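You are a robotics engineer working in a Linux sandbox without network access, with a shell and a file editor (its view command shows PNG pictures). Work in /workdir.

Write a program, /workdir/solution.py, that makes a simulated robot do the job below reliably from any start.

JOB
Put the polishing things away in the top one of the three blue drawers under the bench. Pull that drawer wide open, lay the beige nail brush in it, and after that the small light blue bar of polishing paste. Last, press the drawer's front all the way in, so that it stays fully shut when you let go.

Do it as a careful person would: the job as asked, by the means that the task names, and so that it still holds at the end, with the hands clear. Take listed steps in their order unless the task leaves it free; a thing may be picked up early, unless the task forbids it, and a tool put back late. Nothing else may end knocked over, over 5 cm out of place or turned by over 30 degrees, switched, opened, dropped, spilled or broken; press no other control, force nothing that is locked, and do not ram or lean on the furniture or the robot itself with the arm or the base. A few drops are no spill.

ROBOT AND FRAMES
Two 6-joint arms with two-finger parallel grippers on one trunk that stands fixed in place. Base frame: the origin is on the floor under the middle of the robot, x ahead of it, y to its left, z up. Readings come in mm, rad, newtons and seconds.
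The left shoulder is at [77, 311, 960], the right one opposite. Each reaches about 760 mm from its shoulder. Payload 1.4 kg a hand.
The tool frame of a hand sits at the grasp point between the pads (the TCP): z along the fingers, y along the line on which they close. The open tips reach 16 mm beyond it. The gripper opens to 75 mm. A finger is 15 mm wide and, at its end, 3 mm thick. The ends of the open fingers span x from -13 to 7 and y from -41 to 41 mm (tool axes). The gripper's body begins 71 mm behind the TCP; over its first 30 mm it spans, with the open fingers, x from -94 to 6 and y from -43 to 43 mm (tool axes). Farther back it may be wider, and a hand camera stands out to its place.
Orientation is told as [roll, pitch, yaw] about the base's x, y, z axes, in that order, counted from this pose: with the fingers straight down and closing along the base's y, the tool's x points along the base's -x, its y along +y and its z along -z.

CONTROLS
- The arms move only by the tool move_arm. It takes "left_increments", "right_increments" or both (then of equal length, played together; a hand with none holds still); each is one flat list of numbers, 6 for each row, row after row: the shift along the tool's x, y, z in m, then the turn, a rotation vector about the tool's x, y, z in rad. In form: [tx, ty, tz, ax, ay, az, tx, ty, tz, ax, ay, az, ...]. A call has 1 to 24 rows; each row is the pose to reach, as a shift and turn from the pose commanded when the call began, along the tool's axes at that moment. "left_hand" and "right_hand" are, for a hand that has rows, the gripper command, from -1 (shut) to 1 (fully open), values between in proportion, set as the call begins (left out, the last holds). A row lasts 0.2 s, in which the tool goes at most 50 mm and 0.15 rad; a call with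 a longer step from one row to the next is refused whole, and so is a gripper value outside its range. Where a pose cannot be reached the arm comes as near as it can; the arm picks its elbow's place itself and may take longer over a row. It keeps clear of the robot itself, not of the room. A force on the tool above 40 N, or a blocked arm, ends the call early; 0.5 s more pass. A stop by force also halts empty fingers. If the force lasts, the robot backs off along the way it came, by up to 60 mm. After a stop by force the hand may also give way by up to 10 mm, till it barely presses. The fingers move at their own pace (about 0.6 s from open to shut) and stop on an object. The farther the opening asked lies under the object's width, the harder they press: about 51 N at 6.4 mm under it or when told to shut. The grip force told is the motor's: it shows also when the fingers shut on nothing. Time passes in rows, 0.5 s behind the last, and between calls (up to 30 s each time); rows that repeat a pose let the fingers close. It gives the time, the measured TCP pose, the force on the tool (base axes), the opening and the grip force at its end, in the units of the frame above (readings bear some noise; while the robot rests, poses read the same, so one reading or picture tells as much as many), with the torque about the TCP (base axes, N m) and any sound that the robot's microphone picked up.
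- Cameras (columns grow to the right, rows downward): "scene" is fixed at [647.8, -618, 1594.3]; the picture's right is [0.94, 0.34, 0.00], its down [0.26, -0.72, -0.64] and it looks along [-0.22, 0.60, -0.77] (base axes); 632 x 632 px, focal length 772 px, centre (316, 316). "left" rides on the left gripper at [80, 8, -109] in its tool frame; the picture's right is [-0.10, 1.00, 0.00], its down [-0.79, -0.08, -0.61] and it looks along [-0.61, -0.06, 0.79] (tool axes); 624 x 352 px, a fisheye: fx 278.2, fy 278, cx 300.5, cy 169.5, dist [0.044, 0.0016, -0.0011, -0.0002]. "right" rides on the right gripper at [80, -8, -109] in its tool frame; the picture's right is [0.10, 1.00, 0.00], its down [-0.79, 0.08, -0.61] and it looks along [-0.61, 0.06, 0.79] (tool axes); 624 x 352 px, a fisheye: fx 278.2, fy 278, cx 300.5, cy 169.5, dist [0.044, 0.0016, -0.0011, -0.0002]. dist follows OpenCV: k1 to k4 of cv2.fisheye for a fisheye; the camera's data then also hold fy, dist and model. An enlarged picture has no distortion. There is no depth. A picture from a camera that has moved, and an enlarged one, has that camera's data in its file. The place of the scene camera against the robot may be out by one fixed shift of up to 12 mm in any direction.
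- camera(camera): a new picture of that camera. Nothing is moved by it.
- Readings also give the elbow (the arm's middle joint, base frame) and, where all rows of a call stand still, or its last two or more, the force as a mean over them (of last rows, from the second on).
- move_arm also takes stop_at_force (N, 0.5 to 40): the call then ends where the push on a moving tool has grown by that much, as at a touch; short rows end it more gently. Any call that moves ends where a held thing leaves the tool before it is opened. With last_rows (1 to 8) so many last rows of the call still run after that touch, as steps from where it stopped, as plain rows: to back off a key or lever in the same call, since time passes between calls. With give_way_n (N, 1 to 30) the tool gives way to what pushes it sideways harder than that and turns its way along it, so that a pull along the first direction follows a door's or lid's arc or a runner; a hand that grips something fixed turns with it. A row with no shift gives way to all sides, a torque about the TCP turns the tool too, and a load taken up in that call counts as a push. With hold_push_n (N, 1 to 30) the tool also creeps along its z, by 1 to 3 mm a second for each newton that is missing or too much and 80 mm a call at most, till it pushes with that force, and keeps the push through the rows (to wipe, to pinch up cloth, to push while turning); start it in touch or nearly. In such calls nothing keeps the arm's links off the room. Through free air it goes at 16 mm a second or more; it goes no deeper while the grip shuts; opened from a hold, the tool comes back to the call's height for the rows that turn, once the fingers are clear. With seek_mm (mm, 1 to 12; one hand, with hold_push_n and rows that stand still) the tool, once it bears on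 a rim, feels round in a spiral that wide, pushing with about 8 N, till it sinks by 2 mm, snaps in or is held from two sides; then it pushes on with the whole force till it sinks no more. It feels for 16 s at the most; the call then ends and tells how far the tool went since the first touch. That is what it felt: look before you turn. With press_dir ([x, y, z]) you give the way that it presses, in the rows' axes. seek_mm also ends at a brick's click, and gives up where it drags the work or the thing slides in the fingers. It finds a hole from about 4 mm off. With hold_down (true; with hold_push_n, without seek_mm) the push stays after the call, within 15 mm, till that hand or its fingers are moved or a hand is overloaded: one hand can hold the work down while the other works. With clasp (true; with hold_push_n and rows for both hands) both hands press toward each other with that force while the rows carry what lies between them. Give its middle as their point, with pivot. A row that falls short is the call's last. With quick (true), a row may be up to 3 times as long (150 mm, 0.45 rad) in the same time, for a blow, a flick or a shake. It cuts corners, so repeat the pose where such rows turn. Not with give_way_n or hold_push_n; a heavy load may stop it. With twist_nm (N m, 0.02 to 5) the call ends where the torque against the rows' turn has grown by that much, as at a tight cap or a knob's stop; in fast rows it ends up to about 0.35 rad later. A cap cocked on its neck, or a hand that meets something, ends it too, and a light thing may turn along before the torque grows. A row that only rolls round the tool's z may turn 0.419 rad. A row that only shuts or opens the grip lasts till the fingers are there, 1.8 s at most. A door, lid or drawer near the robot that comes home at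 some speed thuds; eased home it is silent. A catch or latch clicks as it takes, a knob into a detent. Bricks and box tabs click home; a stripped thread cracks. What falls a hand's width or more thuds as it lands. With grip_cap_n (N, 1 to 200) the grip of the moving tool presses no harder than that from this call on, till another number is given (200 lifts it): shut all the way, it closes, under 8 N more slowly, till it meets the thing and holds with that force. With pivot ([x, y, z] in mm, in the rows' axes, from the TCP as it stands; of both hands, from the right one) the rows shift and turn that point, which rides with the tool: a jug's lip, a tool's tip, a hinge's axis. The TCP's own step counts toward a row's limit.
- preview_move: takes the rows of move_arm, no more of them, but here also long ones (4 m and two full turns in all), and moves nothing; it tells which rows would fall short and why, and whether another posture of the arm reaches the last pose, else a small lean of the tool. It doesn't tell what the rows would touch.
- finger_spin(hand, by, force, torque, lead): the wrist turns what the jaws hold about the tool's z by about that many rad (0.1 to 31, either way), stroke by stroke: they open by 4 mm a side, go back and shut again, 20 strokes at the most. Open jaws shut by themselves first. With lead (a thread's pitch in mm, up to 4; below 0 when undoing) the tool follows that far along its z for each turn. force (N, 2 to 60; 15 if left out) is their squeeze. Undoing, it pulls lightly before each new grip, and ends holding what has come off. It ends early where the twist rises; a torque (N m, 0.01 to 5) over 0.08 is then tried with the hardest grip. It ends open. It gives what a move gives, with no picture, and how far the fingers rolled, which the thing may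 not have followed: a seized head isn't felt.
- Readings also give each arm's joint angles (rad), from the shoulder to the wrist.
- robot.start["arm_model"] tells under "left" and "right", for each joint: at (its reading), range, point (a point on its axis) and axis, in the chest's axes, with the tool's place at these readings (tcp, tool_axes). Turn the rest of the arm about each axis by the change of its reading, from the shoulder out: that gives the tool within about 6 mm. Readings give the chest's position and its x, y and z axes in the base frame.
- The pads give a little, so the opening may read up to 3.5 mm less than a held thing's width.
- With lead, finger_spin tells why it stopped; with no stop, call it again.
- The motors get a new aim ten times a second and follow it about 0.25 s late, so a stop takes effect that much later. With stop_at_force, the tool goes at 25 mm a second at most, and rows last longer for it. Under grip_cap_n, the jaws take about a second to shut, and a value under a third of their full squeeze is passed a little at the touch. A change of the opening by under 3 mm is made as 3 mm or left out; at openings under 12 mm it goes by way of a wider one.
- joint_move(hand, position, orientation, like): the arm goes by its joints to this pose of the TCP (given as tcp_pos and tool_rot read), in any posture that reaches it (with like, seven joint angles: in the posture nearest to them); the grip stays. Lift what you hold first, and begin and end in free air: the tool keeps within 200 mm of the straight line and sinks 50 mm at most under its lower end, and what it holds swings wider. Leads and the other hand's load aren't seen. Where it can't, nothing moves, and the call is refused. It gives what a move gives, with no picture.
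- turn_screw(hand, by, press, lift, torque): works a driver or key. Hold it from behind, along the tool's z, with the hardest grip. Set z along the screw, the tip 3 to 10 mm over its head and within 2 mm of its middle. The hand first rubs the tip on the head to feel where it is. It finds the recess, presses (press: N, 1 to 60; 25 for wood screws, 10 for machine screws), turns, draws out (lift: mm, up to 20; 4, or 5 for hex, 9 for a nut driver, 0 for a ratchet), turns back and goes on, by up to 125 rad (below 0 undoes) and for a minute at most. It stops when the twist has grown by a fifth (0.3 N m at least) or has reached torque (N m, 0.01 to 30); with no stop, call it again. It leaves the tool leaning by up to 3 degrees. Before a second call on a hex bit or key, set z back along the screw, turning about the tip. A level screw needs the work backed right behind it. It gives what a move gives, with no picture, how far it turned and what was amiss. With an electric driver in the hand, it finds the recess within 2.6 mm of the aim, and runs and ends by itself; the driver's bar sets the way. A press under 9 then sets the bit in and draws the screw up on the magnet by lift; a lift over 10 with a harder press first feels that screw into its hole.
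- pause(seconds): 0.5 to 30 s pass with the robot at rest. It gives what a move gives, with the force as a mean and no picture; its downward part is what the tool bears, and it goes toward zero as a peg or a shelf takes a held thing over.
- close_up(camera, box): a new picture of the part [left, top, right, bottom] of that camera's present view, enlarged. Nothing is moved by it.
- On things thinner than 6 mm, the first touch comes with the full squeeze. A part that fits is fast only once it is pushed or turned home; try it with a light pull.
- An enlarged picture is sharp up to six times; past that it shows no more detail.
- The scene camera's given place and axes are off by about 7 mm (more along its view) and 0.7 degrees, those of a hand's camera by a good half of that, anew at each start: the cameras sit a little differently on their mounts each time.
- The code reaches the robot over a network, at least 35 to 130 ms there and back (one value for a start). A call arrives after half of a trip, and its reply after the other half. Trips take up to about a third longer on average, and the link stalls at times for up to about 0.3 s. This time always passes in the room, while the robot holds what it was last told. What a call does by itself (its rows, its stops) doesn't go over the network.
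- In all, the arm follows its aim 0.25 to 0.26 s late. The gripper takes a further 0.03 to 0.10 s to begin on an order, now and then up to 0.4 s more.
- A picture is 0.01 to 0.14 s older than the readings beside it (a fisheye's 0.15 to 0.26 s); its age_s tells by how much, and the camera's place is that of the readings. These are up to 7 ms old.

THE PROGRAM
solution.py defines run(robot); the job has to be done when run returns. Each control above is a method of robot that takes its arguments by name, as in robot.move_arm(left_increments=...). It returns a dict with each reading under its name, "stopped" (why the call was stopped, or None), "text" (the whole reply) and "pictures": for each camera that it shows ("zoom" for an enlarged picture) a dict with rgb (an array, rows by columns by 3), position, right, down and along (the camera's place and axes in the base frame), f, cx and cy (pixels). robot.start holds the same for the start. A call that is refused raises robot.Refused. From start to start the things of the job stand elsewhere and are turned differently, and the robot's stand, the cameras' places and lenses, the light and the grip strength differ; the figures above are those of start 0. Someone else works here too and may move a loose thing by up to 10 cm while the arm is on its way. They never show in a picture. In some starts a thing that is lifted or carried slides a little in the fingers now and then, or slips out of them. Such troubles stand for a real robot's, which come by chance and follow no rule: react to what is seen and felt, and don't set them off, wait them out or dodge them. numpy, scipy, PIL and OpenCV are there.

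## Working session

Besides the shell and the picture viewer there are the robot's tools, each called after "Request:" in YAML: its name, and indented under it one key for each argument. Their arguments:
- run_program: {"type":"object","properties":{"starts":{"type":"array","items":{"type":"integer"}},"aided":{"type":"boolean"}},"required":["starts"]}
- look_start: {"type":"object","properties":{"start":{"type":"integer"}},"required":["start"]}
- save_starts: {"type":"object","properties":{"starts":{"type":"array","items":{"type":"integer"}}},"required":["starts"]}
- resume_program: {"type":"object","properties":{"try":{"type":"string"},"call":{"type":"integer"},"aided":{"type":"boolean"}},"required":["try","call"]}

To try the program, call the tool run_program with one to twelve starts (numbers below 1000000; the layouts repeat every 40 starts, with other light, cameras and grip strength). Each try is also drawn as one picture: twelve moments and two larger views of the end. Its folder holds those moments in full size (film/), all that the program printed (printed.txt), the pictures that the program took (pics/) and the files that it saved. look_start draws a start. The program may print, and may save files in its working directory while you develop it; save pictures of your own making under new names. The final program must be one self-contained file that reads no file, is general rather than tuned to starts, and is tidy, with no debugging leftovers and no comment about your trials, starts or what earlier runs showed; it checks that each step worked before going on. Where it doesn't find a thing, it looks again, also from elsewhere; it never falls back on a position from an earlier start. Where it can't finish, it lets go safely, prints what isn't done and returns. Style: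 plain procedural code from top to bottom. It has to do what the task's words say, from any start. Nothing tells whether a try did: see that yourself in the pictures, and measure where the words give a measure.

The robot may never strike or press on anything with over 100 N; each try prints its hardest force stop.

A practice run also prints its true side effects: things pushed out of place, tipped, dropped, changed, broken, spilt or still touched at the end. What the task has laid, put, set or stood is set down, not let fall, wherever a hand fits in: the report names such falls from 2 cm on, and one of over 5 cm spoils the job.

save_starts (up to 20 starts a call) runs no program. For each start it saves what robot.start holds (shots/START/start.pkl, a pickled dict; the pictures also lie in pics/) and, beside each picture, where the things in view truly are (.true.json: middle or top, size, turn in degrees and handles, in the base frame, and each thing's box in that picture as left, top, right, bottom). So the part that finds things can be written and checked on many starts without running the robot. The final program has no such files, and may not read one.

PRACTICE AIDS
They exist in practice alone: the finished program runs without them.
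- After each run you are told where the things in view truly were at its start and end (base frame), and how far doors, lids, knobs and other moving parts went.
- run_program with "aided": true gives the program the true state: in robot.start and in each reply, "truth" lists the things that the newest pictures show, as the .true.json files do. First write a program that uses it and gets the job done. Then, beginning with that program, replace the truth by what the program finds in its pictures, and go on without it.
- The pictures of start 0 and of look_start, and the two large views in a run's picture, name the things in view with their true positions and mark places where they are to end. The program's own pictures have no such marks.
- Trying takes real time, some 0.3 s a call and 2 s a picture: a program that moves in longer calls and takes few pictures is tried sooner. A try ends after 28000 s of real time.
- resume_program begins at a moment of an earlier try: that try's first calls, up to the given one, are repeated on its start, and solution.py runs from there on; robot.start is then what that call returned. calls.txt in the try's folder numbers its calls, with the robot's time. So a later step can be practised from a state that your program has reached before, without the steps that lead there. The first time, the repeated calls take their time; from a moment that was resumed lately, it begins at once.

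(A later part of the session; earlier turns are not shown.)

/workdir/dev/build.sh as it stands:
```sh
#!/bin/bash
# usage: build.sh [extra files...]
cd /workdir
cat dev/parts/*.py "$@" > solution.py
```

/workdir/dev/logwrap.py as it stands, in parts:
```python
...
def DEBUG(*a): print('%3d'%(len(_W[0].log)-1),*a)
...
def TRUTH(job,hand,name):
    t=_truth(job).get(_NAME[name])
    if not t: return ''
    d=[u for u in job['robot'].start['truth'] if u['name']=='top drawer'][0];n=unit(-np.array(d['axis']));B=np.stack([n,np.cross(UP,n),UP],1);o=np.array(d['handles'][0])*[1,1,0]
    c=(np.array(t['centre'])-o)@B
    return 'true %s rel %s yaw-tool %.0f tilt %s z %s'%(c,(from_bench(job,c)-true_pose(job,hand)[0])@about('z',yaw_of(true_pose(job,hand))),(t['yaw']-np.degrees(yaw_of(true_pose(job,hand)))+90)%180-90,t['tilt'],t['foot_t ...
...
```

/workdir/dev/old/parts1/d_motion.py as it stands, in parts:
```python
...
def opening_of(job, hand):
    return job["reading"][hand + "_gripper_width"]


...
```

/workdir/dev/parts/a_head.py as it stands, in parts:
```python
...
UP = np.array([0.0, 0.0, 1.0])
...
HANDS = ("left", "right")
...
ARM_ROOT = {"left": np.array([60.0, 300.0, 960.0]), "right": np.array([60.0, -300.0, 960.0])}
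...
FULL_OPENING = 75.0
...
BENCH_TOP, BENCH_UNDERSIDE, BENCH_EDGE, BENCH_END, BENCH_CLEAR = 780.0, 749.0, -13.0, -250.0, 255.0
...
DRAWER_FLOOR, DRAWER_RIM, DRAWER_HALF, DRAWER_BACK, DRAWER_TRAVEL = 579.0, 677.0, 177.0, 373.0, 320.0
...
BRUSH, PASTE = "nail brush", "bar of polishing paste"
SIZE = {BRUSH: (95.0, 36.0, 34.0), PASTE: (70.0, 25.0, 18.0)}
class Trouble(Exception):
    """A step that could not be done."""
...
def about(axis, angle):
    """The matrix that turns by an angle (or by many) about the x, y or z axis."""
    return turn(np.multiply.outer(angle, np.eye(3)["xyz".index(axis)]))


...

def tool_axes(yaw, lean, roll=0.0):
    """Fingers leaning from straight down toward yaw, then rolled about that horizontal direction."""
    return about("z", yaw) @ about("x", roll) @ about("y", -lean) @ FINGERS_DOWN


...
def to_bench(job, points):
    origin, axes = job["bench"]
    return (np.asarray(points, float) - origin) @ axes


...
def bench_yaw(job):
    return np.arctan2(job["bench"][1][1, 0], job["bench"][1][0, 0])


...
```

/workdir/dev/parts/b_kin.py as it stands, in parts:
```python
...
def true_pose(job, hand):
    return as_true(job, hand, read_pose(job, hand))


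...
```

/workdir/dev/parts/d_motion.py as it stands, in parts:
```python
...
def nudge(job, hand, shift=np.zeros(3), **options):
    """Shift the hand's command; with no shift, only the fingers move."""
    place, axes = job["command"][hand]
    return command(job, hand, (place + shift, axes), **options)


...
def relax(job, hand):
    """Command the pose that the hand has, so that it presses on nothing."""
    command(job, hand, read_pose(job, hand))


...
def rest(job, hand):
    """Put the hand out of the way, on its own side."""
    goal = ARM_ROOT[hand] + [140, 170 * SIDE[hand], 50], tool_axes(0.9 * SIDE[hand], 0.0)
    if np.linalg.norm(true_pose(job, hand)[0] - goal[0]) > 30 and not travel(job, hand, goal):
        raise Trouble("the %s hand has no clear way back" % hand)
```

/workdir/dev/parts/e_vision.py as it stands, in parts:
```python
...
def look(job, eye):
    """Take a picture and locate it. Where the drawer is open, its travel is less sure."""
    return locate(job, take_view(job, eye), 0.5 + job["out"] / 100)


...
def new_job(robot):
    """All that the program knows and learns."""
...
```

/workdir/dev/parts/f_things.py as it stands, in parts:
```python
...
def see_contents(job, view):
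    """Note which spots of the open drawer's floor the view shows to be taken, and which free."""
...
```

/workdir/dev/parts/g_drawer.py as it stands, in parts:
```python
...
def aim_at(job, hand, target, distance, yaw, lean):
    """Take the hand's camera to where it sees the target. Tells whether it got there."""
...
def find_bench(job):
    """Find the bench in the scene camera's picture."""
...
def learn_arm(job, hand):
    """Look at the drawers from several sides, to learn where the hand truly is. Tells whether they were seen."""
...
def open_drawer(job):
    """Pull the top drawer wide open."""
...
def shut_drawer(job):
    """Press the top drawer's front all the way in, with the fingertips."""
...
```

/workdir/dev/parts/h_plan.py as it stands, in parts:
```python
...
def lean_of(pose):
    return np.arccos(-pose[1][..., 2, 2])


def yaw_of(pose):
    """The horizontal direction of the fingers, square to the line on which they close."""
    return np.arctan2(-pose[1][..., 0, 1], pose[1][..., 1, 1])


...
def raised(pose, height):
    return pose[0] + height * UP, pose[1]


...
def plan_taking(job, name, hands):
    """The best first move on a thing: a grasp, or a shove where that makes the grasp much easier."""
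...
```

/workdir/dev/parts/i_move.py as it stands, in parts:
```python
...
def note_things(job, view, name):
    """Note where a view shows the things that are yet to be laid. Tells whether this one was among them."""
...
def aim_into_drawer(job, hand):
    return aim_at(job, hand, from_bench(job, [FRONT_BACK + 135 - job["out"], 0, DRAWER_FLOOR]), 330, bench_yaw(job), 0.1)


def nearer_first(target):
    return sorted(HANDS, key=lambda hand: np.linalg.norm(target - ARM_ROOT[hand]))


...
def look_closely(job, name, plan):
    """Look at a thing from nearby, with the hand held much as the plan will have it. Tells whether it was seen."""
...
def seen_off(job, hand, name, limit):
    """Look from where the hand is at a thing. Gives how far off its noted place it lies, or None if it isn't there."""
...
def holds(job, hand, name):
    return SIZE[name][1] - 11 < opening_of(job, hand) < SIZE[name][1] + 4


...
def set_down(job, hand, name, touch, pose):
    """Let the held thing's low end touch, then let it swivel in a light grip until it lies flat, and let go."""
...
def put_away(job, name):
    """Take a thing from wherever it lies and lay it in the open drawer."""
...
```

```bash
cd /workdir; cat dev/parts/g_drawer.py
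```

```text
# ------------------------------------------------------------ getting ready

def make_room(job, hand):
    """Put the other hand out of this one's way."""
    rest(job, HANDS[1 - HANDS.index(hand)])


def viewpoint(job, hand, target, distance, yaw, lean):
    """A pose from which the hand's camera sees the target, as like the wish as there is room for, or None."""
    farther, aside, leans = grid([0.85, 1.0, 1.2, 1.5, 1.9, 2.4], np.arange(-1.6, 1.61, 0.16), np.arange(0.0, 1.11, 0.1))
    axes = tool_axes(yaw + aside, leans)
    ray = axes @ unit([-0.33, 0, 1])
    poses = target - distance * farther[:, None] * ray - axes @ job["mount"][hand][0], axes
    gaps = clearance(job, hand, poses, FULL_OPENING)
    cost = aside ** 2 + 3 * (leans - lean) ** 2 + 2 * np.log(farther) ** 2 + 0.05 * np.maximum(35 - gaps, 0)
    best = np.argmin(cost + 100 * (gaps < 18) + 100 * (motor_angles(job, hand, poses)[1] < 8))
    return (poses[0][best], axes[best]) if gaps[best] >= 18 else None


def aim_at(job, hand, target, distance, yaw, lean):
    """Take the hand's camera to where it sees the target. Tells whether it got there."""
    pose = viewpoint(job, hand, target, distance, yaw, lean)
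    if pose is None:
        return False
    make_room(job, hand)
    return travel(job, hand, pose, FULL_OPENING)


def find_bench(job):
    """Find the bench in the scene camera's picture."""
    for _ in range(3):
        view = take_view(job, "scene")
        job["bench"] = guess_bench(view)
        if job["bench"] is not None:
            camera, spread = given_camera(view), np.diag([25, 25, 7, 0.006, 0.006, 0.015])
            shift = spread @ line_up(job, view, camera, spread, 0.0, 0.5)[0][:6]
            back = turn(-shift[5] * UP)
            job["bench"] = camera[0] + back @ (job["bench"][0] - camera[0] - shift[:3] * [1, 1, 0]), back @ job["bench"][1]
            return locate(job, view)
    raise Trouble("the blue drawers were not found")


def learn_arm(job, hand):
    """Look at the drawers from several sides, to learn where the hand truly is. Tells whether they were seen."""
    located = 0
    for aside, lean in ((-0.6, 0.7), (0.6, 0.7), (0.0, 0.35), (0.0, 0.8), (-0.3, 0.5), (0.3, 0.5)):
        if located < 3 and aim_at(job, hand, from_bench(job, HANDLE_HEIGHTS[0] * UP), 290, bench_yaw(job) + aside, lean):
            located += look(job, hand)["located"]
    return located > 0


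# --------------------------------------------------------------- the drawer

def slide_poses(job, way, outs):
    """The hand's poses at the drawer's front for these travels of the drawer.

    A way is: where along the front, how high, how far out, the side that the gripper's body lies on,
    its swivel, and its tilt below level with the drawer shut, half out and out.
    """
    aside, height, depth, side, swivel, shut, half, wide = (np.asarray(part, float)[..., None] for part in way)
    t = np.clip(outs / DRAWER_TRAVEL, 0, 1)
    tilt = shut + (half - shut) * np.minimum(2 * t, 1) + (wide - half) * np.maximum(2 * t - 1, 0)
    axes = job["bench"][1] @ about("y", tilt) @ about("z", swivel) @ about("x", side * np.pi / 2) @ about("y", np.pi / 2)
    return from_bench(job, np.stack(np.broadcast_arrays(depth - outs, aside, height), -1)), axes


def slide_pose(job, way, out):
    places, axes = slide_poses(job, way, np.array([out]))
    return places[0], axes[0]


def plan_slide(job, asides, height, depth, opening):
    """The hand and the way that have most room to move the drawer over its whole travel."""
    ways = np.array(grid(asides, [height], [depth], [-1, 1], np.radians([-30, -15, 0, 15, 30]), np.radians([20, 30, 40]),
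                         np.radians([20, 35, 50, 65, 80]), np.radians([35, 50, 65, 80, 92, 104])))
    ways = ways[:, (ways[5] <= ways[6] + 0.1) & (ways[6] <= ways[7])]
    outs = np.linspace(0, DRAWER_TRAVEL + 10, 7)
    places, axes = slide_poses(job, ways, outs)
    best = -np.inf, None, None
    for hand in HANDS:
        gaps = [clearance(job, hand, (places[:, k], axes[:, k]), opening, out, skip=14) for k, out in enumerate(outs)]
        gaps += [clearance(job, hand, backed_off((places[:, k], axes[:, k]), 70), opening, outs[k], skip=14) for k in (0, -1)]
        gaps, spare = np.min(gaps, 0), motor_angles(job, hand, (places, axes))[1].min(1)
        score = (np.minimum(gaps, 28) + 0.5 * np.minimum(spare, 25) - 1000 * (gaps <= 0)
                 - 8 * np.abs(ways[4]) - 5 * (ways[7] - ways[5]) - 8 * np.abs(ways[5] - 0.55))
        k = np.argmax(score)
        DEBUG("slide", hand, ways[:4, k], np.degrees(ways[4:, k]), "gap", gaps[k].round(), "spare", spare[k].round())
        if gaps[k] > 0 and score[k] > best[0]:
            best = score[k], hand, ways[:, k]
    if best[1] is None:
        raise Trouble("the top drawer is out of reach")
    return best[1:]


def drawer_seen(job, eye):
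    """Take a picture and note how far out it shows the top drawer. Tells whether it did show that."""
    view = take_view(job, eye)
    camera = true_camera(job, view, job["error"][eye])
    outs = np.arange(0, DRAWER_TRAVEL + 1, 8.0)
    marks = [furniture_marks(to_bench(job, camera[0]), out) for out in outs]
    votes = [(find_marks(job, view, camera, m, 6)[0] & m[4]).sum() for m in marks]
    guess = outs[np.argmax(votes * np.where(np.abs(outs - job["out"]) < 25, 1, 0.6))]
    DEBUG("votes", guess, votes)
    if locate(dict(job, out=guess), view, 12.0)["out"] is None:
        return False
    job["out"] = float(np.clip(view["out"], 0, DRAWER_TRAVEL))
    return True


def measure_drawer(job, hand):
    """See how far out the top drawer is: from where the hand is, or else from elsewhere."""
    if drawer_seen(job, hand) or drawer_seen(job, "scene"):
        return True
    for aside, lean in ((0.0, 0.3), (-0.6, 0.5), (0.6, 0.5)):
        front = from_bench(job, [-job["out"], 0, HANDLE_HEIGHTS[0]])
        if aim_at(job, hand, front, 300, bench_yaw(job) + aside, lean) and drawer_seen(job, hand):
            return True
    return False


def bear_on(job, hand, direction, goal):
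    """Ease the hand on along a direction until it is level with the goal, or pushes too hard."""
    for _ in range(12):
        push = -np.dot(job["reading"][hand + "_wrist_force"], direction)
        DEBUG("bear", to_bench(job, true_pose(job, hand)[0]), job["reading"][hand + "_wrist_force"] @ job["bench"][1], OUT(job))
        if (goal[0] - true_pose(job, hand)[0]) @ direction < 0 or push > 32 or nudge(job, hand, 5 * direction, step=2.5):
            return


def pull_handle(job, hand, way):
    """Take the top handle, pull it out as far as it goes and let go of it."""
    outward = -job["bench"][1][:, 0]
    grasp = slide_pose(job, way, job["out"])
    follow(job, hand, straight(true_pose(job, hand), backed_off(grasp, 30)), step=15, opening=36)
    settle(job, hand, backed_off(grasp, 30))
    nudge(job, hand, grasp[0] - true_pose(job, hand)[0], step=10)
    settle(job, hand, grasp)
    nudge(job, hand, opening=0, grip_cap_n=200)
    DEBUG("grip", opening_of(job, hand), to_bench(job, true_pose(job, hand)[0]))
    if 6 < opening_of(job, hand) < 14:
        if not follow(job, hand, slide_poses(job, way, np.linspace(job["out"], DRAWER_TRAVEL + 10, 60)), step=12):
            bear_on(job, hand, outward, slide_pose(job, way, DRAWER_TRAVEL - 4))
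        job["out"] = float(np.clip(-to_bench(job, true_pose(job, hand)[0])[0], 0, DRAWER_TRAVEL))
    relax(job, hand)
    nudge(job, hand, opening=28)
    nudge(job, hand, -70 * true_pose(job, hand)[1][:, 2], step=15)


def open_drawer(job):
    """Pull the top drawer wide open."""
    hand, way = plan_slide(job, [0.0], HANDLE_HEIGHTS[0], 0.0, 20)
    make_room(job, hand)
    for _ in range(5):
        if travel(job, hand, backed_off(slide_pose(job, way, job["out"]), 70), FULL_OPENING):
            look(job, hand)
            pull_handle(job, hand, way)
        if measure_drawer(job, hand) and job["out"] > DRAWER_TRAVEL - 20:
            return
    raise Trouble("the top drawer did not come wide open")


def shut_drawer(job):
    """Press the top drawer's front all the way in, with the fingertips."""
    job["things"].clear()
    job["taken"][:] = False
    hand, way = plan_slide(job, [-115.0, 115.0], 645.0, FRONT_FACE - 13, 0)
    make_room(job, hand)
    inward = job["bench"][1][:, 0]
    for press in (20, 30, 40, 40):
        start, slow = job["out"] + 25, min(job["out"] + 24, 50)
        if not travel(job, hand, backed_off(slide_pose(job, way, start), 70), 0):
            continue
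        stopped = (follow(job, hand, straight(true_pose(job, hand), slide_pose(job, way, start)), step=20)
                   or follow(job, hand, slide_poses(job, way, np.linspace(start, slow, 60)), step=12)
                   or follow(job, hand, slide_poses(job, way, np.linspace(slow, 10, 10)), step=3))
        if not stopped:
            bear_on(job, hand, inward, slide_pose(job, way, 10.0))
            nudge(job, hand, press * inward, step=3)
            DEBUG("pressed", to_bench(job, true_pose(job, hand)[0]), job["reading"][hand + "_wrist_force"] @ job["bench"][1], OUT(job))
        job["out"] = float(np.clip(way[2] - to_bench(job, true_pose(job, hand)[0])[0], 0, DRAWER_TRAVEL))
        relax(job, hand)
        nudge(job, hand, -70 * true_pose(job, hand)[1][:, 2], step=15)
        if measure_drawer(job, hand) and job["out"] < 2.5:
            return
    raise Trouble("the top drawer was not seen to stay fully shut")
```

```bash
cd /workdir; cat dev/parts/h_plan.py dev/parts/i_move.py
```

```text
# ------------------------------------------------- planning with the things

def floor_of(place):
    return BENCH_TOP if place[2] > FRONT_TOP else DRAWER_FLOOR


def lean_of(pose):
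    return np.arccos(-pose[1][..., 2, 2])


def yaw_of(pose):
    """The horizontal direction of the fingers, square to the line on which they close."""
    return np.arctan2(-pose[1][..., 0, 1], pose[1][..., 1, 1])


def tip_depth(lean):
    """How far the fingertips reach below the TCP."""
    return np.maximum(5 * np.sin(lean) + 13 * np.cos(lean), 16 * np.cos(lean) - 9 * np.sin(lean))


def raised(pose, height):
    return pose[0] + height * UP, pose[1]


def withdrawn(pose, distance):
    """The pose so far upward and back along the fingers."""
    return pose[0] + distance * unit(UP - pose[1][..., 2]), pose[1]


def one_of(poses, k):
    return poses[0][k], poses[1][k]


def tightness(gaps, wanted):
    """The cost of leaving less room than wanted; an overlap is ruled out."""
    return np.where(gaps > 0, 5 * np.maximum(1 - gaps / wanted, 0) ** 2, np.inf)


def tilt_cost(tilt):
    return 4 * tilt ** 2


def touching(name, poses, along, height, tilt):
    """Where the hand is when the low end of a tilted thing first touches, if the thing lies flat at these poses."""
    reach = SIZE[name][0] / 2 - np.sign(tilt) * along
    ahead = np.sign(tilt) * reach * (1 - np.cos(tilt)) + height * np.sin(tilt)
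    rise = reach * np.abs(np.sin(tilt)) - height * (1 - np.cos(tilt))
    return poses[0] + ahead[:, None] * level(yaw_of(poses)) + rise[:, None] * UP, poses[1]


def place_options(job, hand, name, along, height, lean):
    """The ways to lay a thing on the free floor of the drawer, if it was taken so far along, so high and with this lean.

    Gives their costs, the hand's poses at the first touch and at the end, and the thing's places.
    """
    length, width, _ = SIZE[name]
    inward, aside, yaws = grid(np.arange(90, 320, 12.0) - job["out"], np.arange(-144, 145, 12.0),
                               bench_yaw(job) + np.radians(np.arange(-105, 106, 15)))
    middles = from_bench(job, np.c_[inward, aside, 0 * aside + DRAWER_FLOOR])
    spine = middles[:, None] + level(yaws)[:, None] * (np.linspace(-0.5, 0.5, 5)[:, None] * (length - width)) + 15 * UP
    walls = [box for box in furniture_boxes(job["out"]) if box[1][2] > DRAWER_FLOOR]
    room = np.minimum(gaps_to_boxes(to_bench(job, spine), width / 2, walls), gaps_to_loose(job, spine, width / 2, name))
    room = room.min(1) - 6
    which, leans = grid(np.flatnonzero(room > 0), np.radians(np.arange(10, 53, 6)))
    heights = np.maximum(height, tip_depth(leans))
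    poses = middles[which] + along * level(yaws[which]) + heights[:, None] * UP, tool_axes(yaws[which], leans)
    touch = touching(name, poses, along, height, lean - leans)
    spare = np.minimum(motor_angles(job, hand, poses)[1], motor_angles(job, hand, touch)[1] + 5) - 3
    which, poses, touch, spare = which[spare > 0], one_of(poses, spare > 0), one_of(touch, spare > 0), spare[spare > 0]
    gaps = np.min([clearance(job, hand, poses, width + 22, skip=14, but=name),
                   clearance(job, hand, withdrawn(touch, 12), width, skip=10, but=name) - 4,
                   clearance(job, hand, withdrawn(touch, 40), width, but=name) - 6], 0)
    cost = tightness(room[which], 28) + tightness(gaps, 22) + tightness(spare, 18)
    return cost, touch, poses, np.c_[middles[which], yaws[which]]


def laying_costs(job, name, hands=HANDS):
    """For each hand that can lay the thing in the drawer: the costs and leans of its best ways to."""
    found = {}
    for hand in hands:
        cost, _, poses, _ = place_options(job, hand, name, -5.0, SIZE[name][2] / 2 + 3, 1.0)
        leans = lean_of(poses).round(2)
        if np.isfinite(cost).any():
            found[hand] = np.array([(cost[leans == lean].min(), lean) for lean in np.unique(leans)]).T
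    return found


def plan_grasp(job, name, place, laying):
    """The best grasp of a thing at this place, such that it can then be laid in the drawer.

    The jaws may come askew: they turn the thing as they shut.
    """
    length, _, height = SIZE[name]
    ends, skews, leans, rolls, alongs = grid([0, np.pi], np.radians(np.arange(-48, 49, 8)), np.radians(np.arange(0, 81, 4)),
                                             np.radians([-8, -4, 0, 4, 8]), np.linspace(-0.4, 0.16, 8) * length)
    heights = tip_depth(leans) + np.maximum(height - 25, 1.5 + 30 * np.abs(rolls))
    grasps = (place[:3] + alongs[:, None] * level(place[3] + ends) + heights[:, None] * UP,
              tool_axes(place[3] + ends + skews, leans, rolls))
    awkward = 6 * skews ** 2 + 50 * rolls ** 2 + 25 * (alongs / length) ** 2
    best = {"cost": np.inf}
    for hand, (lay_costs, lay_leans) in laying.items():
        q, spare = motor_angles(job, hand, grasps)
        near = np.flatnonzero(spare > 2)
        poses = one_of(grasps, near)
        centres, radii = robot_balls(hand, poses, q[near], FULL_OPENING)
        slack = np.minimum(*(gaps_to_thing(centres + lift * UP, radii, name, place).min(1) for lift in (0, 10)))
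        gaps = np.minimum(clearance(job, hand, poses, FULL_OPENING, skip=14, but=name),
                          clearance(job, hand, raised(poses, ABOVE), FULL_OPENING, but=name))
        cost = (awkward[near] + 2 * tightness(slack, 11) + tightness(gaps, 16) + tightness(spare[near], 14)
                + (lay_costs + tilt_cost(leans[near, None] - lay_leans)).min(1))
        if len(cost) and cost.min() < best["cost"]:
            k = np.argmin(cost)
            best = {"cost": cost[k], "hand": hand, "pose": one_of(poses, k), "along": alongs[near[k]], "opening": FULL_OPENING, "slack": slack[k]}
    return best


def shoves(job, name, place):
    """Ways to move a thing on the bench with shut fingertips: their cost, the tips' path and the thing's place after.

    A push beside one end turns it about the other end. A light press on its top draws it toward the edge.
    """
    length, width, height = SIZE[name]
    ways = []
    for end, side, angle in zip(*grid([-1, 1], [-1, 1], np.radians([22, 36, 50]))):
        along, ahead = end * level(place[3]), side * level(place[3] + np.pi / 2)
        pivot, swings = place[:3] - 0.5 * length * along, about("z", end * side * np.linspace(0, angle, 4))
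        contact = place[:3] + 0.32 * length * along - (width / 2 + 5) * ahead + (height / 2 - 1) * UP
        ways.append((3.0, np.vstack([contact - 13 * ahead, pivot + swings @ (contact - pivot)]),
                     np.r_[pivot + swings[-1] @ (place[:3] - pivot), place[3] + end * side * angle]))
    for back, aside in zip(*grid([-35, -60, -90], [-40, 0, 40])):
        shift = job["bench"][1] @ [back, aside, 0]
        contact = place[:3] - 0.15 * width * unit(shift) + (height + 9) * UP
        ways.append((0.3 * height, np.vstack([contact, contact - 10 * UP + np.linspace(0, 1, 4)[:, None] * shift]),
                     place + np.r_[shift, 0]))
    return [way for way in ways if 20 < to_bench(job, way[2][:3])[0] < BENCH_CLEAR - 50]


def plan_shove(job, name, place, laying):
    """The best way to bring a thing into a place where it can be grasped."""
    length, width, height = SIZE[name]
    asides, leans, rolls = grid(np.radians(np.arange(-45, 46, 15)), np.radians(np.arange(24, 86, 5)),
                                np.radians([-60, -30, 0, 30, 60]))
    best = {"cost": np.inf}
    for effort, tips, after in shoves(job, name, place):
        spine = after[:3] + np.linspace(-0.5, 0.5, 5)[:, None] * (length - width) * level(after[3]) + 10 * UP
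        effort += tightness(gaps_to_loose(job, spine, width / 2, name).min(), 20)
        then = None
        for hand in laying:
            outward = place[:3] - ARM_ROOT[hand]
            axes = tool_axes(np.arctan2(outward[1], outward[0]) + asides, leans) @ about("z", rolls)
            paths = tips[:, None] - axes @ [-3, 0, 10], np.repeat(axes[None], len(tips), 0)
            q, spare = motor_angles(job, hand, paths)
            centres, radii = robot_balls(hand, paths, q, 0.0)
            slack = np.minimum(gaps_to_thing(centres[0], radii, name, place).min(1) + 2,
                               gaps_to_thing(centres[-1, :, 4:], radii[4:], name, after).min(1))
            gaps = np.minimum(clearance(job, hand, paths, 0.0, skip=14, but=name).min(0),
                              clearance(job, hand, raised(one_of(paths, 0), ABOVE), 0.0))
            cost = effort + asides ** 2 + rolls ** 2 + tightness(slack, 8) + tightness(gaps, 14) + tightness(spare.min(0), 10)
            k = np.argmin(cost)
            if cost[k] < best["cost"]:
                then = then or min(plan_grasp(job, name, after, laying)["cost"], 20 + to_bench(job, after[:3])[0] / 5)
                if cost[k] + then < best["cost"]:
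                    best = {"cost": cost[k] + then, "hand": hand, "pose": (paths[0][0, k], axes[k]), "opening": 0.0,
                            "push": tips - tips[0], "after": after, "dbg": (np.r_[(after - place)[:3] @ job["bench"][1], np.degrees([after[3] - place[3], asides[k], leans[k], rolls[k]])].round(), cost[k], then)}
    return best


def plan_taking(job, name, hands):
    """The best first move on a thing: a grasp, or a shove where that makes the grasp much easier."""
    laying = laying_costs(job, name, hands)
    grasp = plan_grasp(job, name, job["things"][name], laying)
    if grasp["cost"] < 5 or floor_of(job["things"][name]) != BENCH_TOP:
        return grasp
    return min(grasp, plan_shove(job, name, job["things"][name], laying), key=lambda plan: plan["cost"])


def cost_of_next(job, name, place):
    """How hard it will be to put the other thing away once this one lies at this place."""
    later = dict(job, things={**job["things"], name: place})
    cost = 0.0
    for following in job["things"].keys() - {name, *job["laid"]}:
        laying = laying_costs(later, following)
        cost += min(40, *(plan_grasp(later, following, job["things"][following] + [0, 0, 0, angle], laying)["cost"]
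                          + 4 * abs(angle) for angle in (0.0, -0.8, 0.8)))
    return cost


def plan_places(job, name, plan):
    """Some places in the drawer for a thing, best first: the hand's first touch and last pose, and the thing's place."""
    height = plan["pose"][0][2] - job["things"][name][2]
    cost, touch, poses, places = place_options(job, plan["hand"], name, plan["along"], height, lean_of(plan["pose"]))
    cost = cost + tilt_cost(lean_of(plan["pose"]) - lean_of(poses))
    chosen = []
    while len(chosen) < 10 and np.isfinite(cost).any():
        k = np.argmin(cost)
        chosen.append((cost[k] + cost_of_next(job, name, places[k]), k, cost[k]))
        cost[np.linalg.norm(places[:, :2] - places[k, :2], axis=1) < 22] = np.inf
    DEBUG("places", *[np.r_[c, c0, to_bench(job, places[k, :3])[:2].round(), np.degrees([places[k, 3] - bench_yaw(job), lean_of(poses)[k]])] for c, k, c0 in sorted(chosen)[:2]])
    return [(one_of(touch, k), one_of(poses, k), places[k]) for _, k, _ in sorted(chosen)]

# -------------------------------------------------------- finding the things

def note_things(job, view, name):
    """Note where a view shows the things that are yet to be laid. Tells whether this one was among them."""
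    found = {}
    for each in SIZE.keys() - set(job["laid"]):
        for floor in (DRAWER_FLOOR, BENCH_TOP):
            place = find_thing(job, view, each, floor)
            if place is not None:
                found[each] = place
    job["things"].update(found)
    return name in found


def aim_into_drawer(job, hand):
    return aim_at(job, hand, from_bench(job, [FRONT_BACK + 135 - job["out"], 0, DRAWER_FLOOR]), 330, bench_yaw(job), 0.1)


def nearer_first(target):
    return sorted(HANDS, key=lambda hand: np.linalg.norm(target - ARM_ROOT[hand]))


def seek(job, name):
    """Find a thing on the bench or in the drawer: with the scene camera, or else with the hands' cameras."""
    for hand in HANDS:
        rest(job, hand)
    if note_things(job, look(job, "scene"), name):
        return
    for aside in (100, 300, None, -100, 480):
        target = from_bench(job, [90, aside or 0, BENCH_TOP])
        for hand in nearer_first(target):
            aimed = aim_at(job, hand, target, 300, bench_yaw(job), 0.6) if aside else aim_into_drawer(job, hand)
            if aimed and note_things(job, look(job, hand), name):
                return
    raise Trouble("the %s was not found" % name)


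def look_closely(job, name, plan):
    """Look at a thing from nearby, with the hand held much as the plan will have it. Tells whether it was seen."""
    hand, target = plan["hand"], job["things"][name][:3] + SIZE[name][2] / 2 * UP
    fingers = plan["pose"][1][:, 2]
    yaw = np.arctan2(fingers[1], fingers[0]) if "push" in plan else yaw_of(plan["pose"])
    aimed = aim_at(job, hand, target, 210, yaw, min(lean_of(plan["pose"]), 0.9))
    return aimed and note_things(job, look(job, hand), name)


def seen_off(job, hand, name, limit):
    """Look from where the hand is at a thing. Gives how far off its noted place it lies, or None if it isn't there."""
    place, view = job["things"][name], look(job, hand)
    score, seen = fit_thing(view, likeness(view, name, floor_of(place))[0], name, place)
    DEBUG("still", round(score, 2), (seen - place)[:3] @ job["bench"][1], np.degrees([seen[3] - place[3]]))
    there = score > 0.45 and np.linalg.norm((seen - place)[:3]) < limit and abs(seen[3] - place[3]) < limit / 60
    return (seen - place)[:3] if there else None


# --------------------------------------------------------- moving the things

def holds(job, hand, name):
    return SIZE[name][1] - 11 < opening_of(job, hand) < SIZE[name][1] + 4


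def go_straight(job, hand, pose, step):
    """Take the hand straight to a true pose. Tells why it stopped early, if it did."""
    return follow(job, hand, straight(true_pose(job, hand), pose), step=step)


def let_go(job, hand, opening, way_out):
    """Open the fingers without a jerk and take them off the thing."""
    relax(job, hand)
    nudge(job, hand, opening=opening)
    go_straight(job, hand, way_out, 12)


def come_down(job, hand, pose):
    """From above, bring the fingertips down beside a thing. Tells whether they got down."""
    if go_straight(job, hand, raised(pose, 32), 10):
        return False
    settle(job, hand, raised(pose, 32), 2.0)
    if nudge(job, hand, pose[0] - true_pose(job, hand)[0], step=7) or true_pose(job, hand)[0][2] > pose[0][2] + 18:
        return False
    settle(job, hand, pose, 2.0)
    DEBUG("down", (true_pose(job, hand)[0] - pose[0]) @ job["bench"][1], job["reading"][hand + "_wrist_force"])
    return true_pose(job, hand)[0][2] < pose[0][2] + 8


def shove(job, plan):
    """From above a thing, bring the shut fingertips down to it and move it along the planned path."""
    hand, start = plan["hand"], plan["pose"]
    if come_down(job, hand, start):
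        place, axes = job["command"][hand]
        if not play(job, hand, (place + plan["push"], np.repeat(axes[None], len(plan["push"]), 0)), step=5):
            lag = start[0] + plan["push"][-1] - true_pose(job, hand)[0]
            DEBUG("lag", lag @ job["bench"][1], job["reading"][hand + "_wrist_force"])
            nudge(job, hand, np.clip(lag, -12, 12) * [1, 1, 0], step=5)
    relax(job, hand)
    go_straight(job, hand, withdrawn(true_pose(job, hand), ABOVE), 10)


def pick_up(job, name, plan):
    """From above a thing, grip it and lift it. Tells whether it is then held."""
    hand, grasp = plan["hand"], plan["pose"]
    if come_down(job, hand, grasp):
        nudge(job, hand, opening=0, grip_cap_n=FIRM_GRIP)
        nudge(job, hand)
    DEBUG("gripped", opening_of(job, hand), job["reading"][hand + "_grasp_force"], TRUTH(job, hand, name))
    if holds(job, hand, name):
        go_straight(job, hand, raised(grasp, 50), 10)
    DEBUG("lifted", opening_of(job, hand), TRUTH(job, hand, name))
    if holds(job, hand, name):
        return True
    let_go(job, hand, FULL_OPENING, raised(grasp, ABOVE + 20))
    return False


def set_down(job, hand, name, touch, pose):
    """Let the held thing's low end touch, then let it swivel in a light grip until it lies flat, and let go."""
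    settle(job, hand, raised(touch, 10))
    DEBUG("over", opening_of(job, hand), TRUTH(job, hand, name))
    nudge(job, hand, touch[0] - true_pose(job, hand)[0], step=5)
    nudge(job, hand, opening=0, grip_cap_n=LIGHT_GRIP)
    DEBUG("touch", opening_of(job, hand), job["reading"][hand + "_grasp_force"], TRUTH(job, hand, name))
    nudge(job, hand, pose[0] - true_pose(job, hand)[0], step=5)
    settle(job, hand, raised(pose, -2))
    DEBUG("laid", opening_of(job, hand), (true_pose(job, hand)[0] - pose[0]) @ job["bench"][1], job["reading"][hand + "_wrist_force"], TRUTH(job, hand, name))
    let_go(job, hand, SIZE[name][1] + 22, withdrawn(pose, 70))


def lay_in_drawer(job, name, plan, places):
    """Carry the thing in the hand to one of the places and set it down there. Tells whether it stayed in the hand."""
    hand, grasp = plan["hand"], plan["pose"]
    length, width, height = SIZE[name]
    middle = job["things"].pop(name)[:3] + height / 2 * UP - grasp[0]
    spine = middle + np.linspace(-0.5, 0.5, 4)[:, None] * (length - width) * level(yaw_of(grasp))
    load = spine @ grasp[1], np.hypot(width, height) / 2
    for touch, pose, place in places + [(grasp, grasp, None)]:
        path = find_way(job, hand, withdrawn(touch, 40), width, load)
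        DEBUG("way", path is not None)
        stopped = path is None or follow(job, hand, path, step=22) or go_straight(job, hand, withdrawn(touch, 12), 8)
        if not holds(job, hand, name):
            return False
        if not stopped:
            set_down(job, hand, name, touch, pose)
            if place is not None:
                job["things"][name] = place
            return place is not None
    raise Trouble("there is no clear way for the %s" % name)


def put_away(job, name):
    """Take a thing from wherever it lies and lay it in the open drawer."""
    doubted = np.full(3, np.inf)
    for _ in range(15):
        if name not in job["things"]:
            seek(job, name)
        plan = plan_taking(job, name, HANDS)
        if "hand" not in plan:
            raise Trouble("the %s is out of reach" % name)
        hand = plan["hand"]
        if not look_closely(job, name, plan):
            del job["things"][name]
            continue
        plan, place = plan_taking(job, name, [hand]), job["things"][name]
        DEBUG("plan", DESC(job, name, plan), TRUTH(job, hand, name))
        if "hand" not in plan:
            continue
        places = [] if "push" in plan else plan_places(job, name, plan)
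        if not travel(job, hand, raised(plan["pose"], ABOVE), plan["opening"]):
            continue
        off = seen_off(job, hand, name, 15)
        if off is None and np.linalg.norm(place[:3] - doubted) > 10:
            doubted = place[:3].copy()
            continue
        off = np.zeros(3) if off is None else off * [0.8, 0.8, 0.5]
        place[:3] += off
        plan["pose"] = plan["pose"][0] + off, plan["pose"][1]
        if "push" in plan:
            shove(job, plan)
            DEBUG("pushed", TRUTH(job, hand, name))
            job["things"][name] = plan["after"]
        elif pick_up(job, name, plan) and lay_in_drawer(job, name, plan, places):
            DEBUG("after", TRUTH(job, hand, name))
            off = seen_off(job, hand, name, 30)
            if off is None:
                seek(job, name)
            else:
                job["things"][name][:3] += off
            if floor_of(job["things"][name]) == DRAWER_FLOOR:
                job["laid"].append(name)
                return
    raise Trouble("the %s could not be put in the drawer" % name)


def run(robot):
    job = new_job(robot)
    find_bench(job)
    for hand in HANDS:
        rest(job, hand)
    for hand in HANDS:
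        learn_arm(job, hand)
    open_drawer(job)
    for hand in nearer_first(job["bench"][0]):
        if aim_into_drawer(job, hand):
            see_contents(job, look(job, hand))
            break
    put_away(job, BRUSH)
    put_away(job, PASTE)
    shut_drawer(job)
    for hand in HANDS:
        rest(job, hand)
```

```bash
cd /workdir; cat dev/logwrap.py; cat dev/show.sh
```

```text
import pickle as _pickle, time as _time, copy as _copy
_W=[None]
def DEBUG(*a): print('%3d'%(len(_W[0].log)-1),*a)
_NAME={BRUSH:'nail brush',PASTE:'polishing paste bar'}
def _truth(job): return {t['name']:t for t in job['reading'].get('truth',[])}
def OUT(job): return _truth(job).get('top drawer',{}).get('now','')
def TRUTH(job,hand,name):
    t=_truth(job).get(_NAME[name])
    if not t: return ''
    d=[u for u in job['robot'].start['truth'] if u['name']=='top drawer'][0];n=unit(-np.array(d['axis']));B=np.stack([n,np.cross(UP,n),UP],1);o=np.array(d['handles'][0])*[1,1,0]
    c=(np.array(t['centre'])-o)@B
    return 'true %s rel %s yaw-tool %.0f tilt %s z %s'%(c,(from_bench(job,c)-true_pose(job,hand)[0])@about('z',yaw_of(true_pose(job,hand))),(t['yaw']-np.degrees(yaw_of(true_pose(job,hand)))+90)%180-90,t['tilt'],t['foot_top_z'])
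class _Logged:
    def __init__(s,robot):
        s._r=robot;s.start=robot.start;s.Refused=robot.Refused;s.log=[dict(robot.start,call='start',args={})];s.notes=[]
    def __getattr__(s,n):
        f=getattr(s._r,n)
        def g(**kw):
            r=f(**kw);d=dict(r,call=n,args=kw);s.log.append(d)
            if r.get('stopped'): print('!! [call %d %s stopped: %s]'%(len(s.log)-1,n,r['stopped']))
            for k in r:
                if 'sound' in k or 'heard' in k: print('!! [call %d %s: %s]'%(len(s.log)-1,k,r[k]))
            return r
        return g
    def note(s,**kw): s.notes.append(dict(kw,at=len(s.log)-1))
_run=run
_locate=locate
def locate(job,view,out_spread=0.5):
    job['robot'].note(kind='locate',job=_copy.deepcopy({k:v for k,v in job.items() if k not in('robot','reading','mount votes')}),eye=view['eye'],out_spread=out_spread)
    return _locate(job,view,out_spread)
def run(robot):
    import io,contextlib,traceback
    w=_W[0]=_Logged(robot);np.set_printoptions(precision=1,suppress=True,linewidth=200,legacy='1.25')
    buf=io.StringIO()
    try:
        with contextlib.redirect_stdout(buf): _run(w)
    except Exception: buf.write('!! '+traceback.format_exc()[-900:].replace('\n','\n!! '))
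    finally:
        _pickle.dump((w.log,w.notes),open('log.pkl','wb'));open('debug.txt','w').write(buf.getvalue())
        print('\n'.join(l[:220] for l in buf.getvalue().splitlines() if l.startswith('!!') or not l[:3].strip().isdigit())[-1800:],'calls',len(w.log))
def DESC(job,name,pl):
    if 'hand' not in pl: return 'NONE'
    at='at %s %.0f'%(to_bench(job,job['things'][name][:3]).round(),np.degrees(job['things'][name][3]-bench_yaw(job)))
    if 'push' in pl: return f"PUSH {pl['hand']} cost {pl['cost']:.1f} {pl['dbg'][0]} {at}"
    g=pl['pose'];sk=(np.degrees(yaw_of(g)-job['things'][name][3])+90)%180-90
    return f"{pl['hand']} cost {pl['cost']:.1f} lean {np.degrees(lean_of(g)):.0f} skew {sk:.0f} along {pl['along']:.0f} slack {pl['slack']:.0f} {at}"
#!/bin/bash
# show.sh RUN pattern starts...
r=$1;p=$2;shift;shift
for s in "$@"; do echo "== $s"; grep -E "$p" /workdir/runs/${r}_start$s/debug.txt | cut -c1-175; done
```

```bash
cd /workdir; python3 - <<'E'
import re
p='dev/parts/i_move.py';s=open(p).read()
s=s.replace('''def look_closely(job, name, plan):
    """Look at a thing from nearby, with the hand held much as the plan will have it. Tells whether it was seen."""
    hand, target = plan["hand"], job["things"][name][:3] + SIZE[name][2] / 2 * UP
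    fingers = plan["pose"][1][:, 2]
    yaw = np.arctan2(fingers[1], fingers[0]) if "push" in plan else yaw_of(plan["pose"])
    aimed = aim_at(job, hand, target, 210, yaw, min(lean_of(plan["pose"]), 0.9))
    return aimed and note_things(job, look(job, hand), name)
''','''def look_closely(job, name):
    """Look at a thing from nearby, with the hand that can best take it. Gives that hand, or None if it wasn't seen."""
    target, plan = job["things"][name][:3] + SIZE[name][2] / 2 * UP, plan_taking(job, name, HANDS)
    hand = plan.get("hand", nearer_first(target)[0])
    yaw, lean = heading(target - ARM_ROOT[hand]), 0.9
    if "hand" in plan and "push" not in plan:
        yaw, lean = yaw_of(plan["pose"]), min(lean_of(plan["pose"]), 0.9)
    for distance, aside, leaning in ((210, 0.0, lean), (280, 0.4, 0.5), (280, -0.4, 0.5)):
        if aim_at(job, hand, target, distance, yaw + aside, leaning) and note_things(job, look(job, hand), name):
            return hand
    return None
''')
s=s.replace('''        plan = plan_taking(job, name, HANDS)
        if "hand" not in plan:
            raise Trouble("the %s is out of reach" % name)
        hand = plan["hand"]
        if not look_closely(job, name, plan):
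            del job["things"][name]
            continue
''','''        hand = look_closely(job, name)
        if hand is None:
            del job["things"][name]
            continue
''')
s=s.replace("off = seen_off(job, hand, name, 15)","off = seen_off(job, hand, name, 18)")
s=s.replace('''        if not holds(job, hand, name):
            return False
        if not stopped:
            set_down(job, hand, name, touch, pose)
            if place is not None:
                job["things"][name] = place
            return place is not None
    raise Trouble("there is no clear way for the %s" % name)
''','''        if not holds(job, hand, name):
            DEBUG("!! slipped", opening_of(job, hand), to_bench(job, true_pose(job, hand)[0]), TRUTH(job, hand, name))
            return False
        if not stopped:
            set_down(job, hand, name, touch, pose)
            if place is not None:
                job["things"][name] = place
            return place is not None
    here = true_pose(job, hand)
    under = BENCH_TOP if to_bench(job, here[0])[0] > BENCH_EDGE else DRAWER_FLOOR
    low = raised(here, under + height / 2 - here[0][2])
    set_down(job, hand, name, low, low)
    raise Trouble("there is no clear way for the %s" % name)
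''')
i=s.index('def run(robot):')
s=s[:i]+'''def get_ready(job):
    """Find the drawers, and learn where the hands truly are against them."""
    find_bench(job)
    rest_both(job)
    if not any([learn_arm(job, hand) for hand in HANDS]):
        raise Trouble("the blue drawers were not seen from nearby")


def check_contents(job):
    """See what lies in the open drawer already."""
    for hand in nearer_first(job["bench"][0]):
        if aim_into_drawer(job, hand):
            return see_contents(job, look(job, hand))
    raise Trouble("the inside of the drawer could not be seen")


def stand_back(job):
    """Open both hands and take them out of the way, as far as that can be done."""
    for hand in HANDS:
        try:
            relax(job, hand)
            nudge(job, hand, opening=FULL_OPENING)
            if job["bench"] is not None:
                rest(job, hand)
        except (Trouble, job["robot"].Refused) as trouble:
            print("The %s hand stays where it is: %s." % (hand, trouble))


def run(robot):
    job = new_job(robot)
    to_do = ["pull the top drawer wide open", "lay the nail brush in it", "lay the polishing paste in it", "press it shut"]
    try:
        get_ready(job)
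        open_drawer(job)
        to_do.pop(0)
        check_contents(job)
        put_away(job, BRUSH)
        to_do.pop(0)
        put_away(job, PASTE)
        to_do.pop(0)
        shut_drawer(job)
        print("The nail brush and the polishing paste are in the top drawer, and it is shut.")
    except (Trouble, robot.Refused) as trouble:
        print("Stopped: %s. Not done: %s." % (trouble, "; ".join(to_do)))
    stand_back(job)
'''
s=s.replace('''    for hand in HANDS:
        rest(job, hand)
    if note_things''','''    rest_both(job)
    if note_things''')
open(p,'w').write(s)
p='dev/parts/d_motion.py';s=open(p).read()
s+='''

def rest_both(job):
    for hand in HANDS:
        rest(job, hand)
'''
open(p,'w').write(s)
p='dev/parts/a_head.py';s=open(p).read()
s=s.replace('''def tool_axes(''','''def heading(direction):
    """The yaw of a direction."""
    return np.arctan2(direction[1], direction[0])


def tool_axes(''')
s=s.replace('''    return np.arctan2(job["bench"][1][1, 0], job["bench"][1][0, 0])''','''    return heading(job["bench"][1][:, 0])''')
open(p,'w').write(s)
p='dev/parts/h_plan.py';s=open(p).read()
s=s.replace('''            outward = place[:3] - ARM_ROOT[hand]
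            axes = tool_axes(np.arctan2(outward[1], outward[0]) + asides, leans) @ about("z", rolls)''','''            axes = tool_axes(heading(place[:3] - ARM_ROOT[hand]) + asides, leans) @ about("z", rolls)''')
open(p,'w').write(s)
E
dev/build.sh dev/logwrap.py; python3 -c "import solution"; nproc
```

```text
2
```

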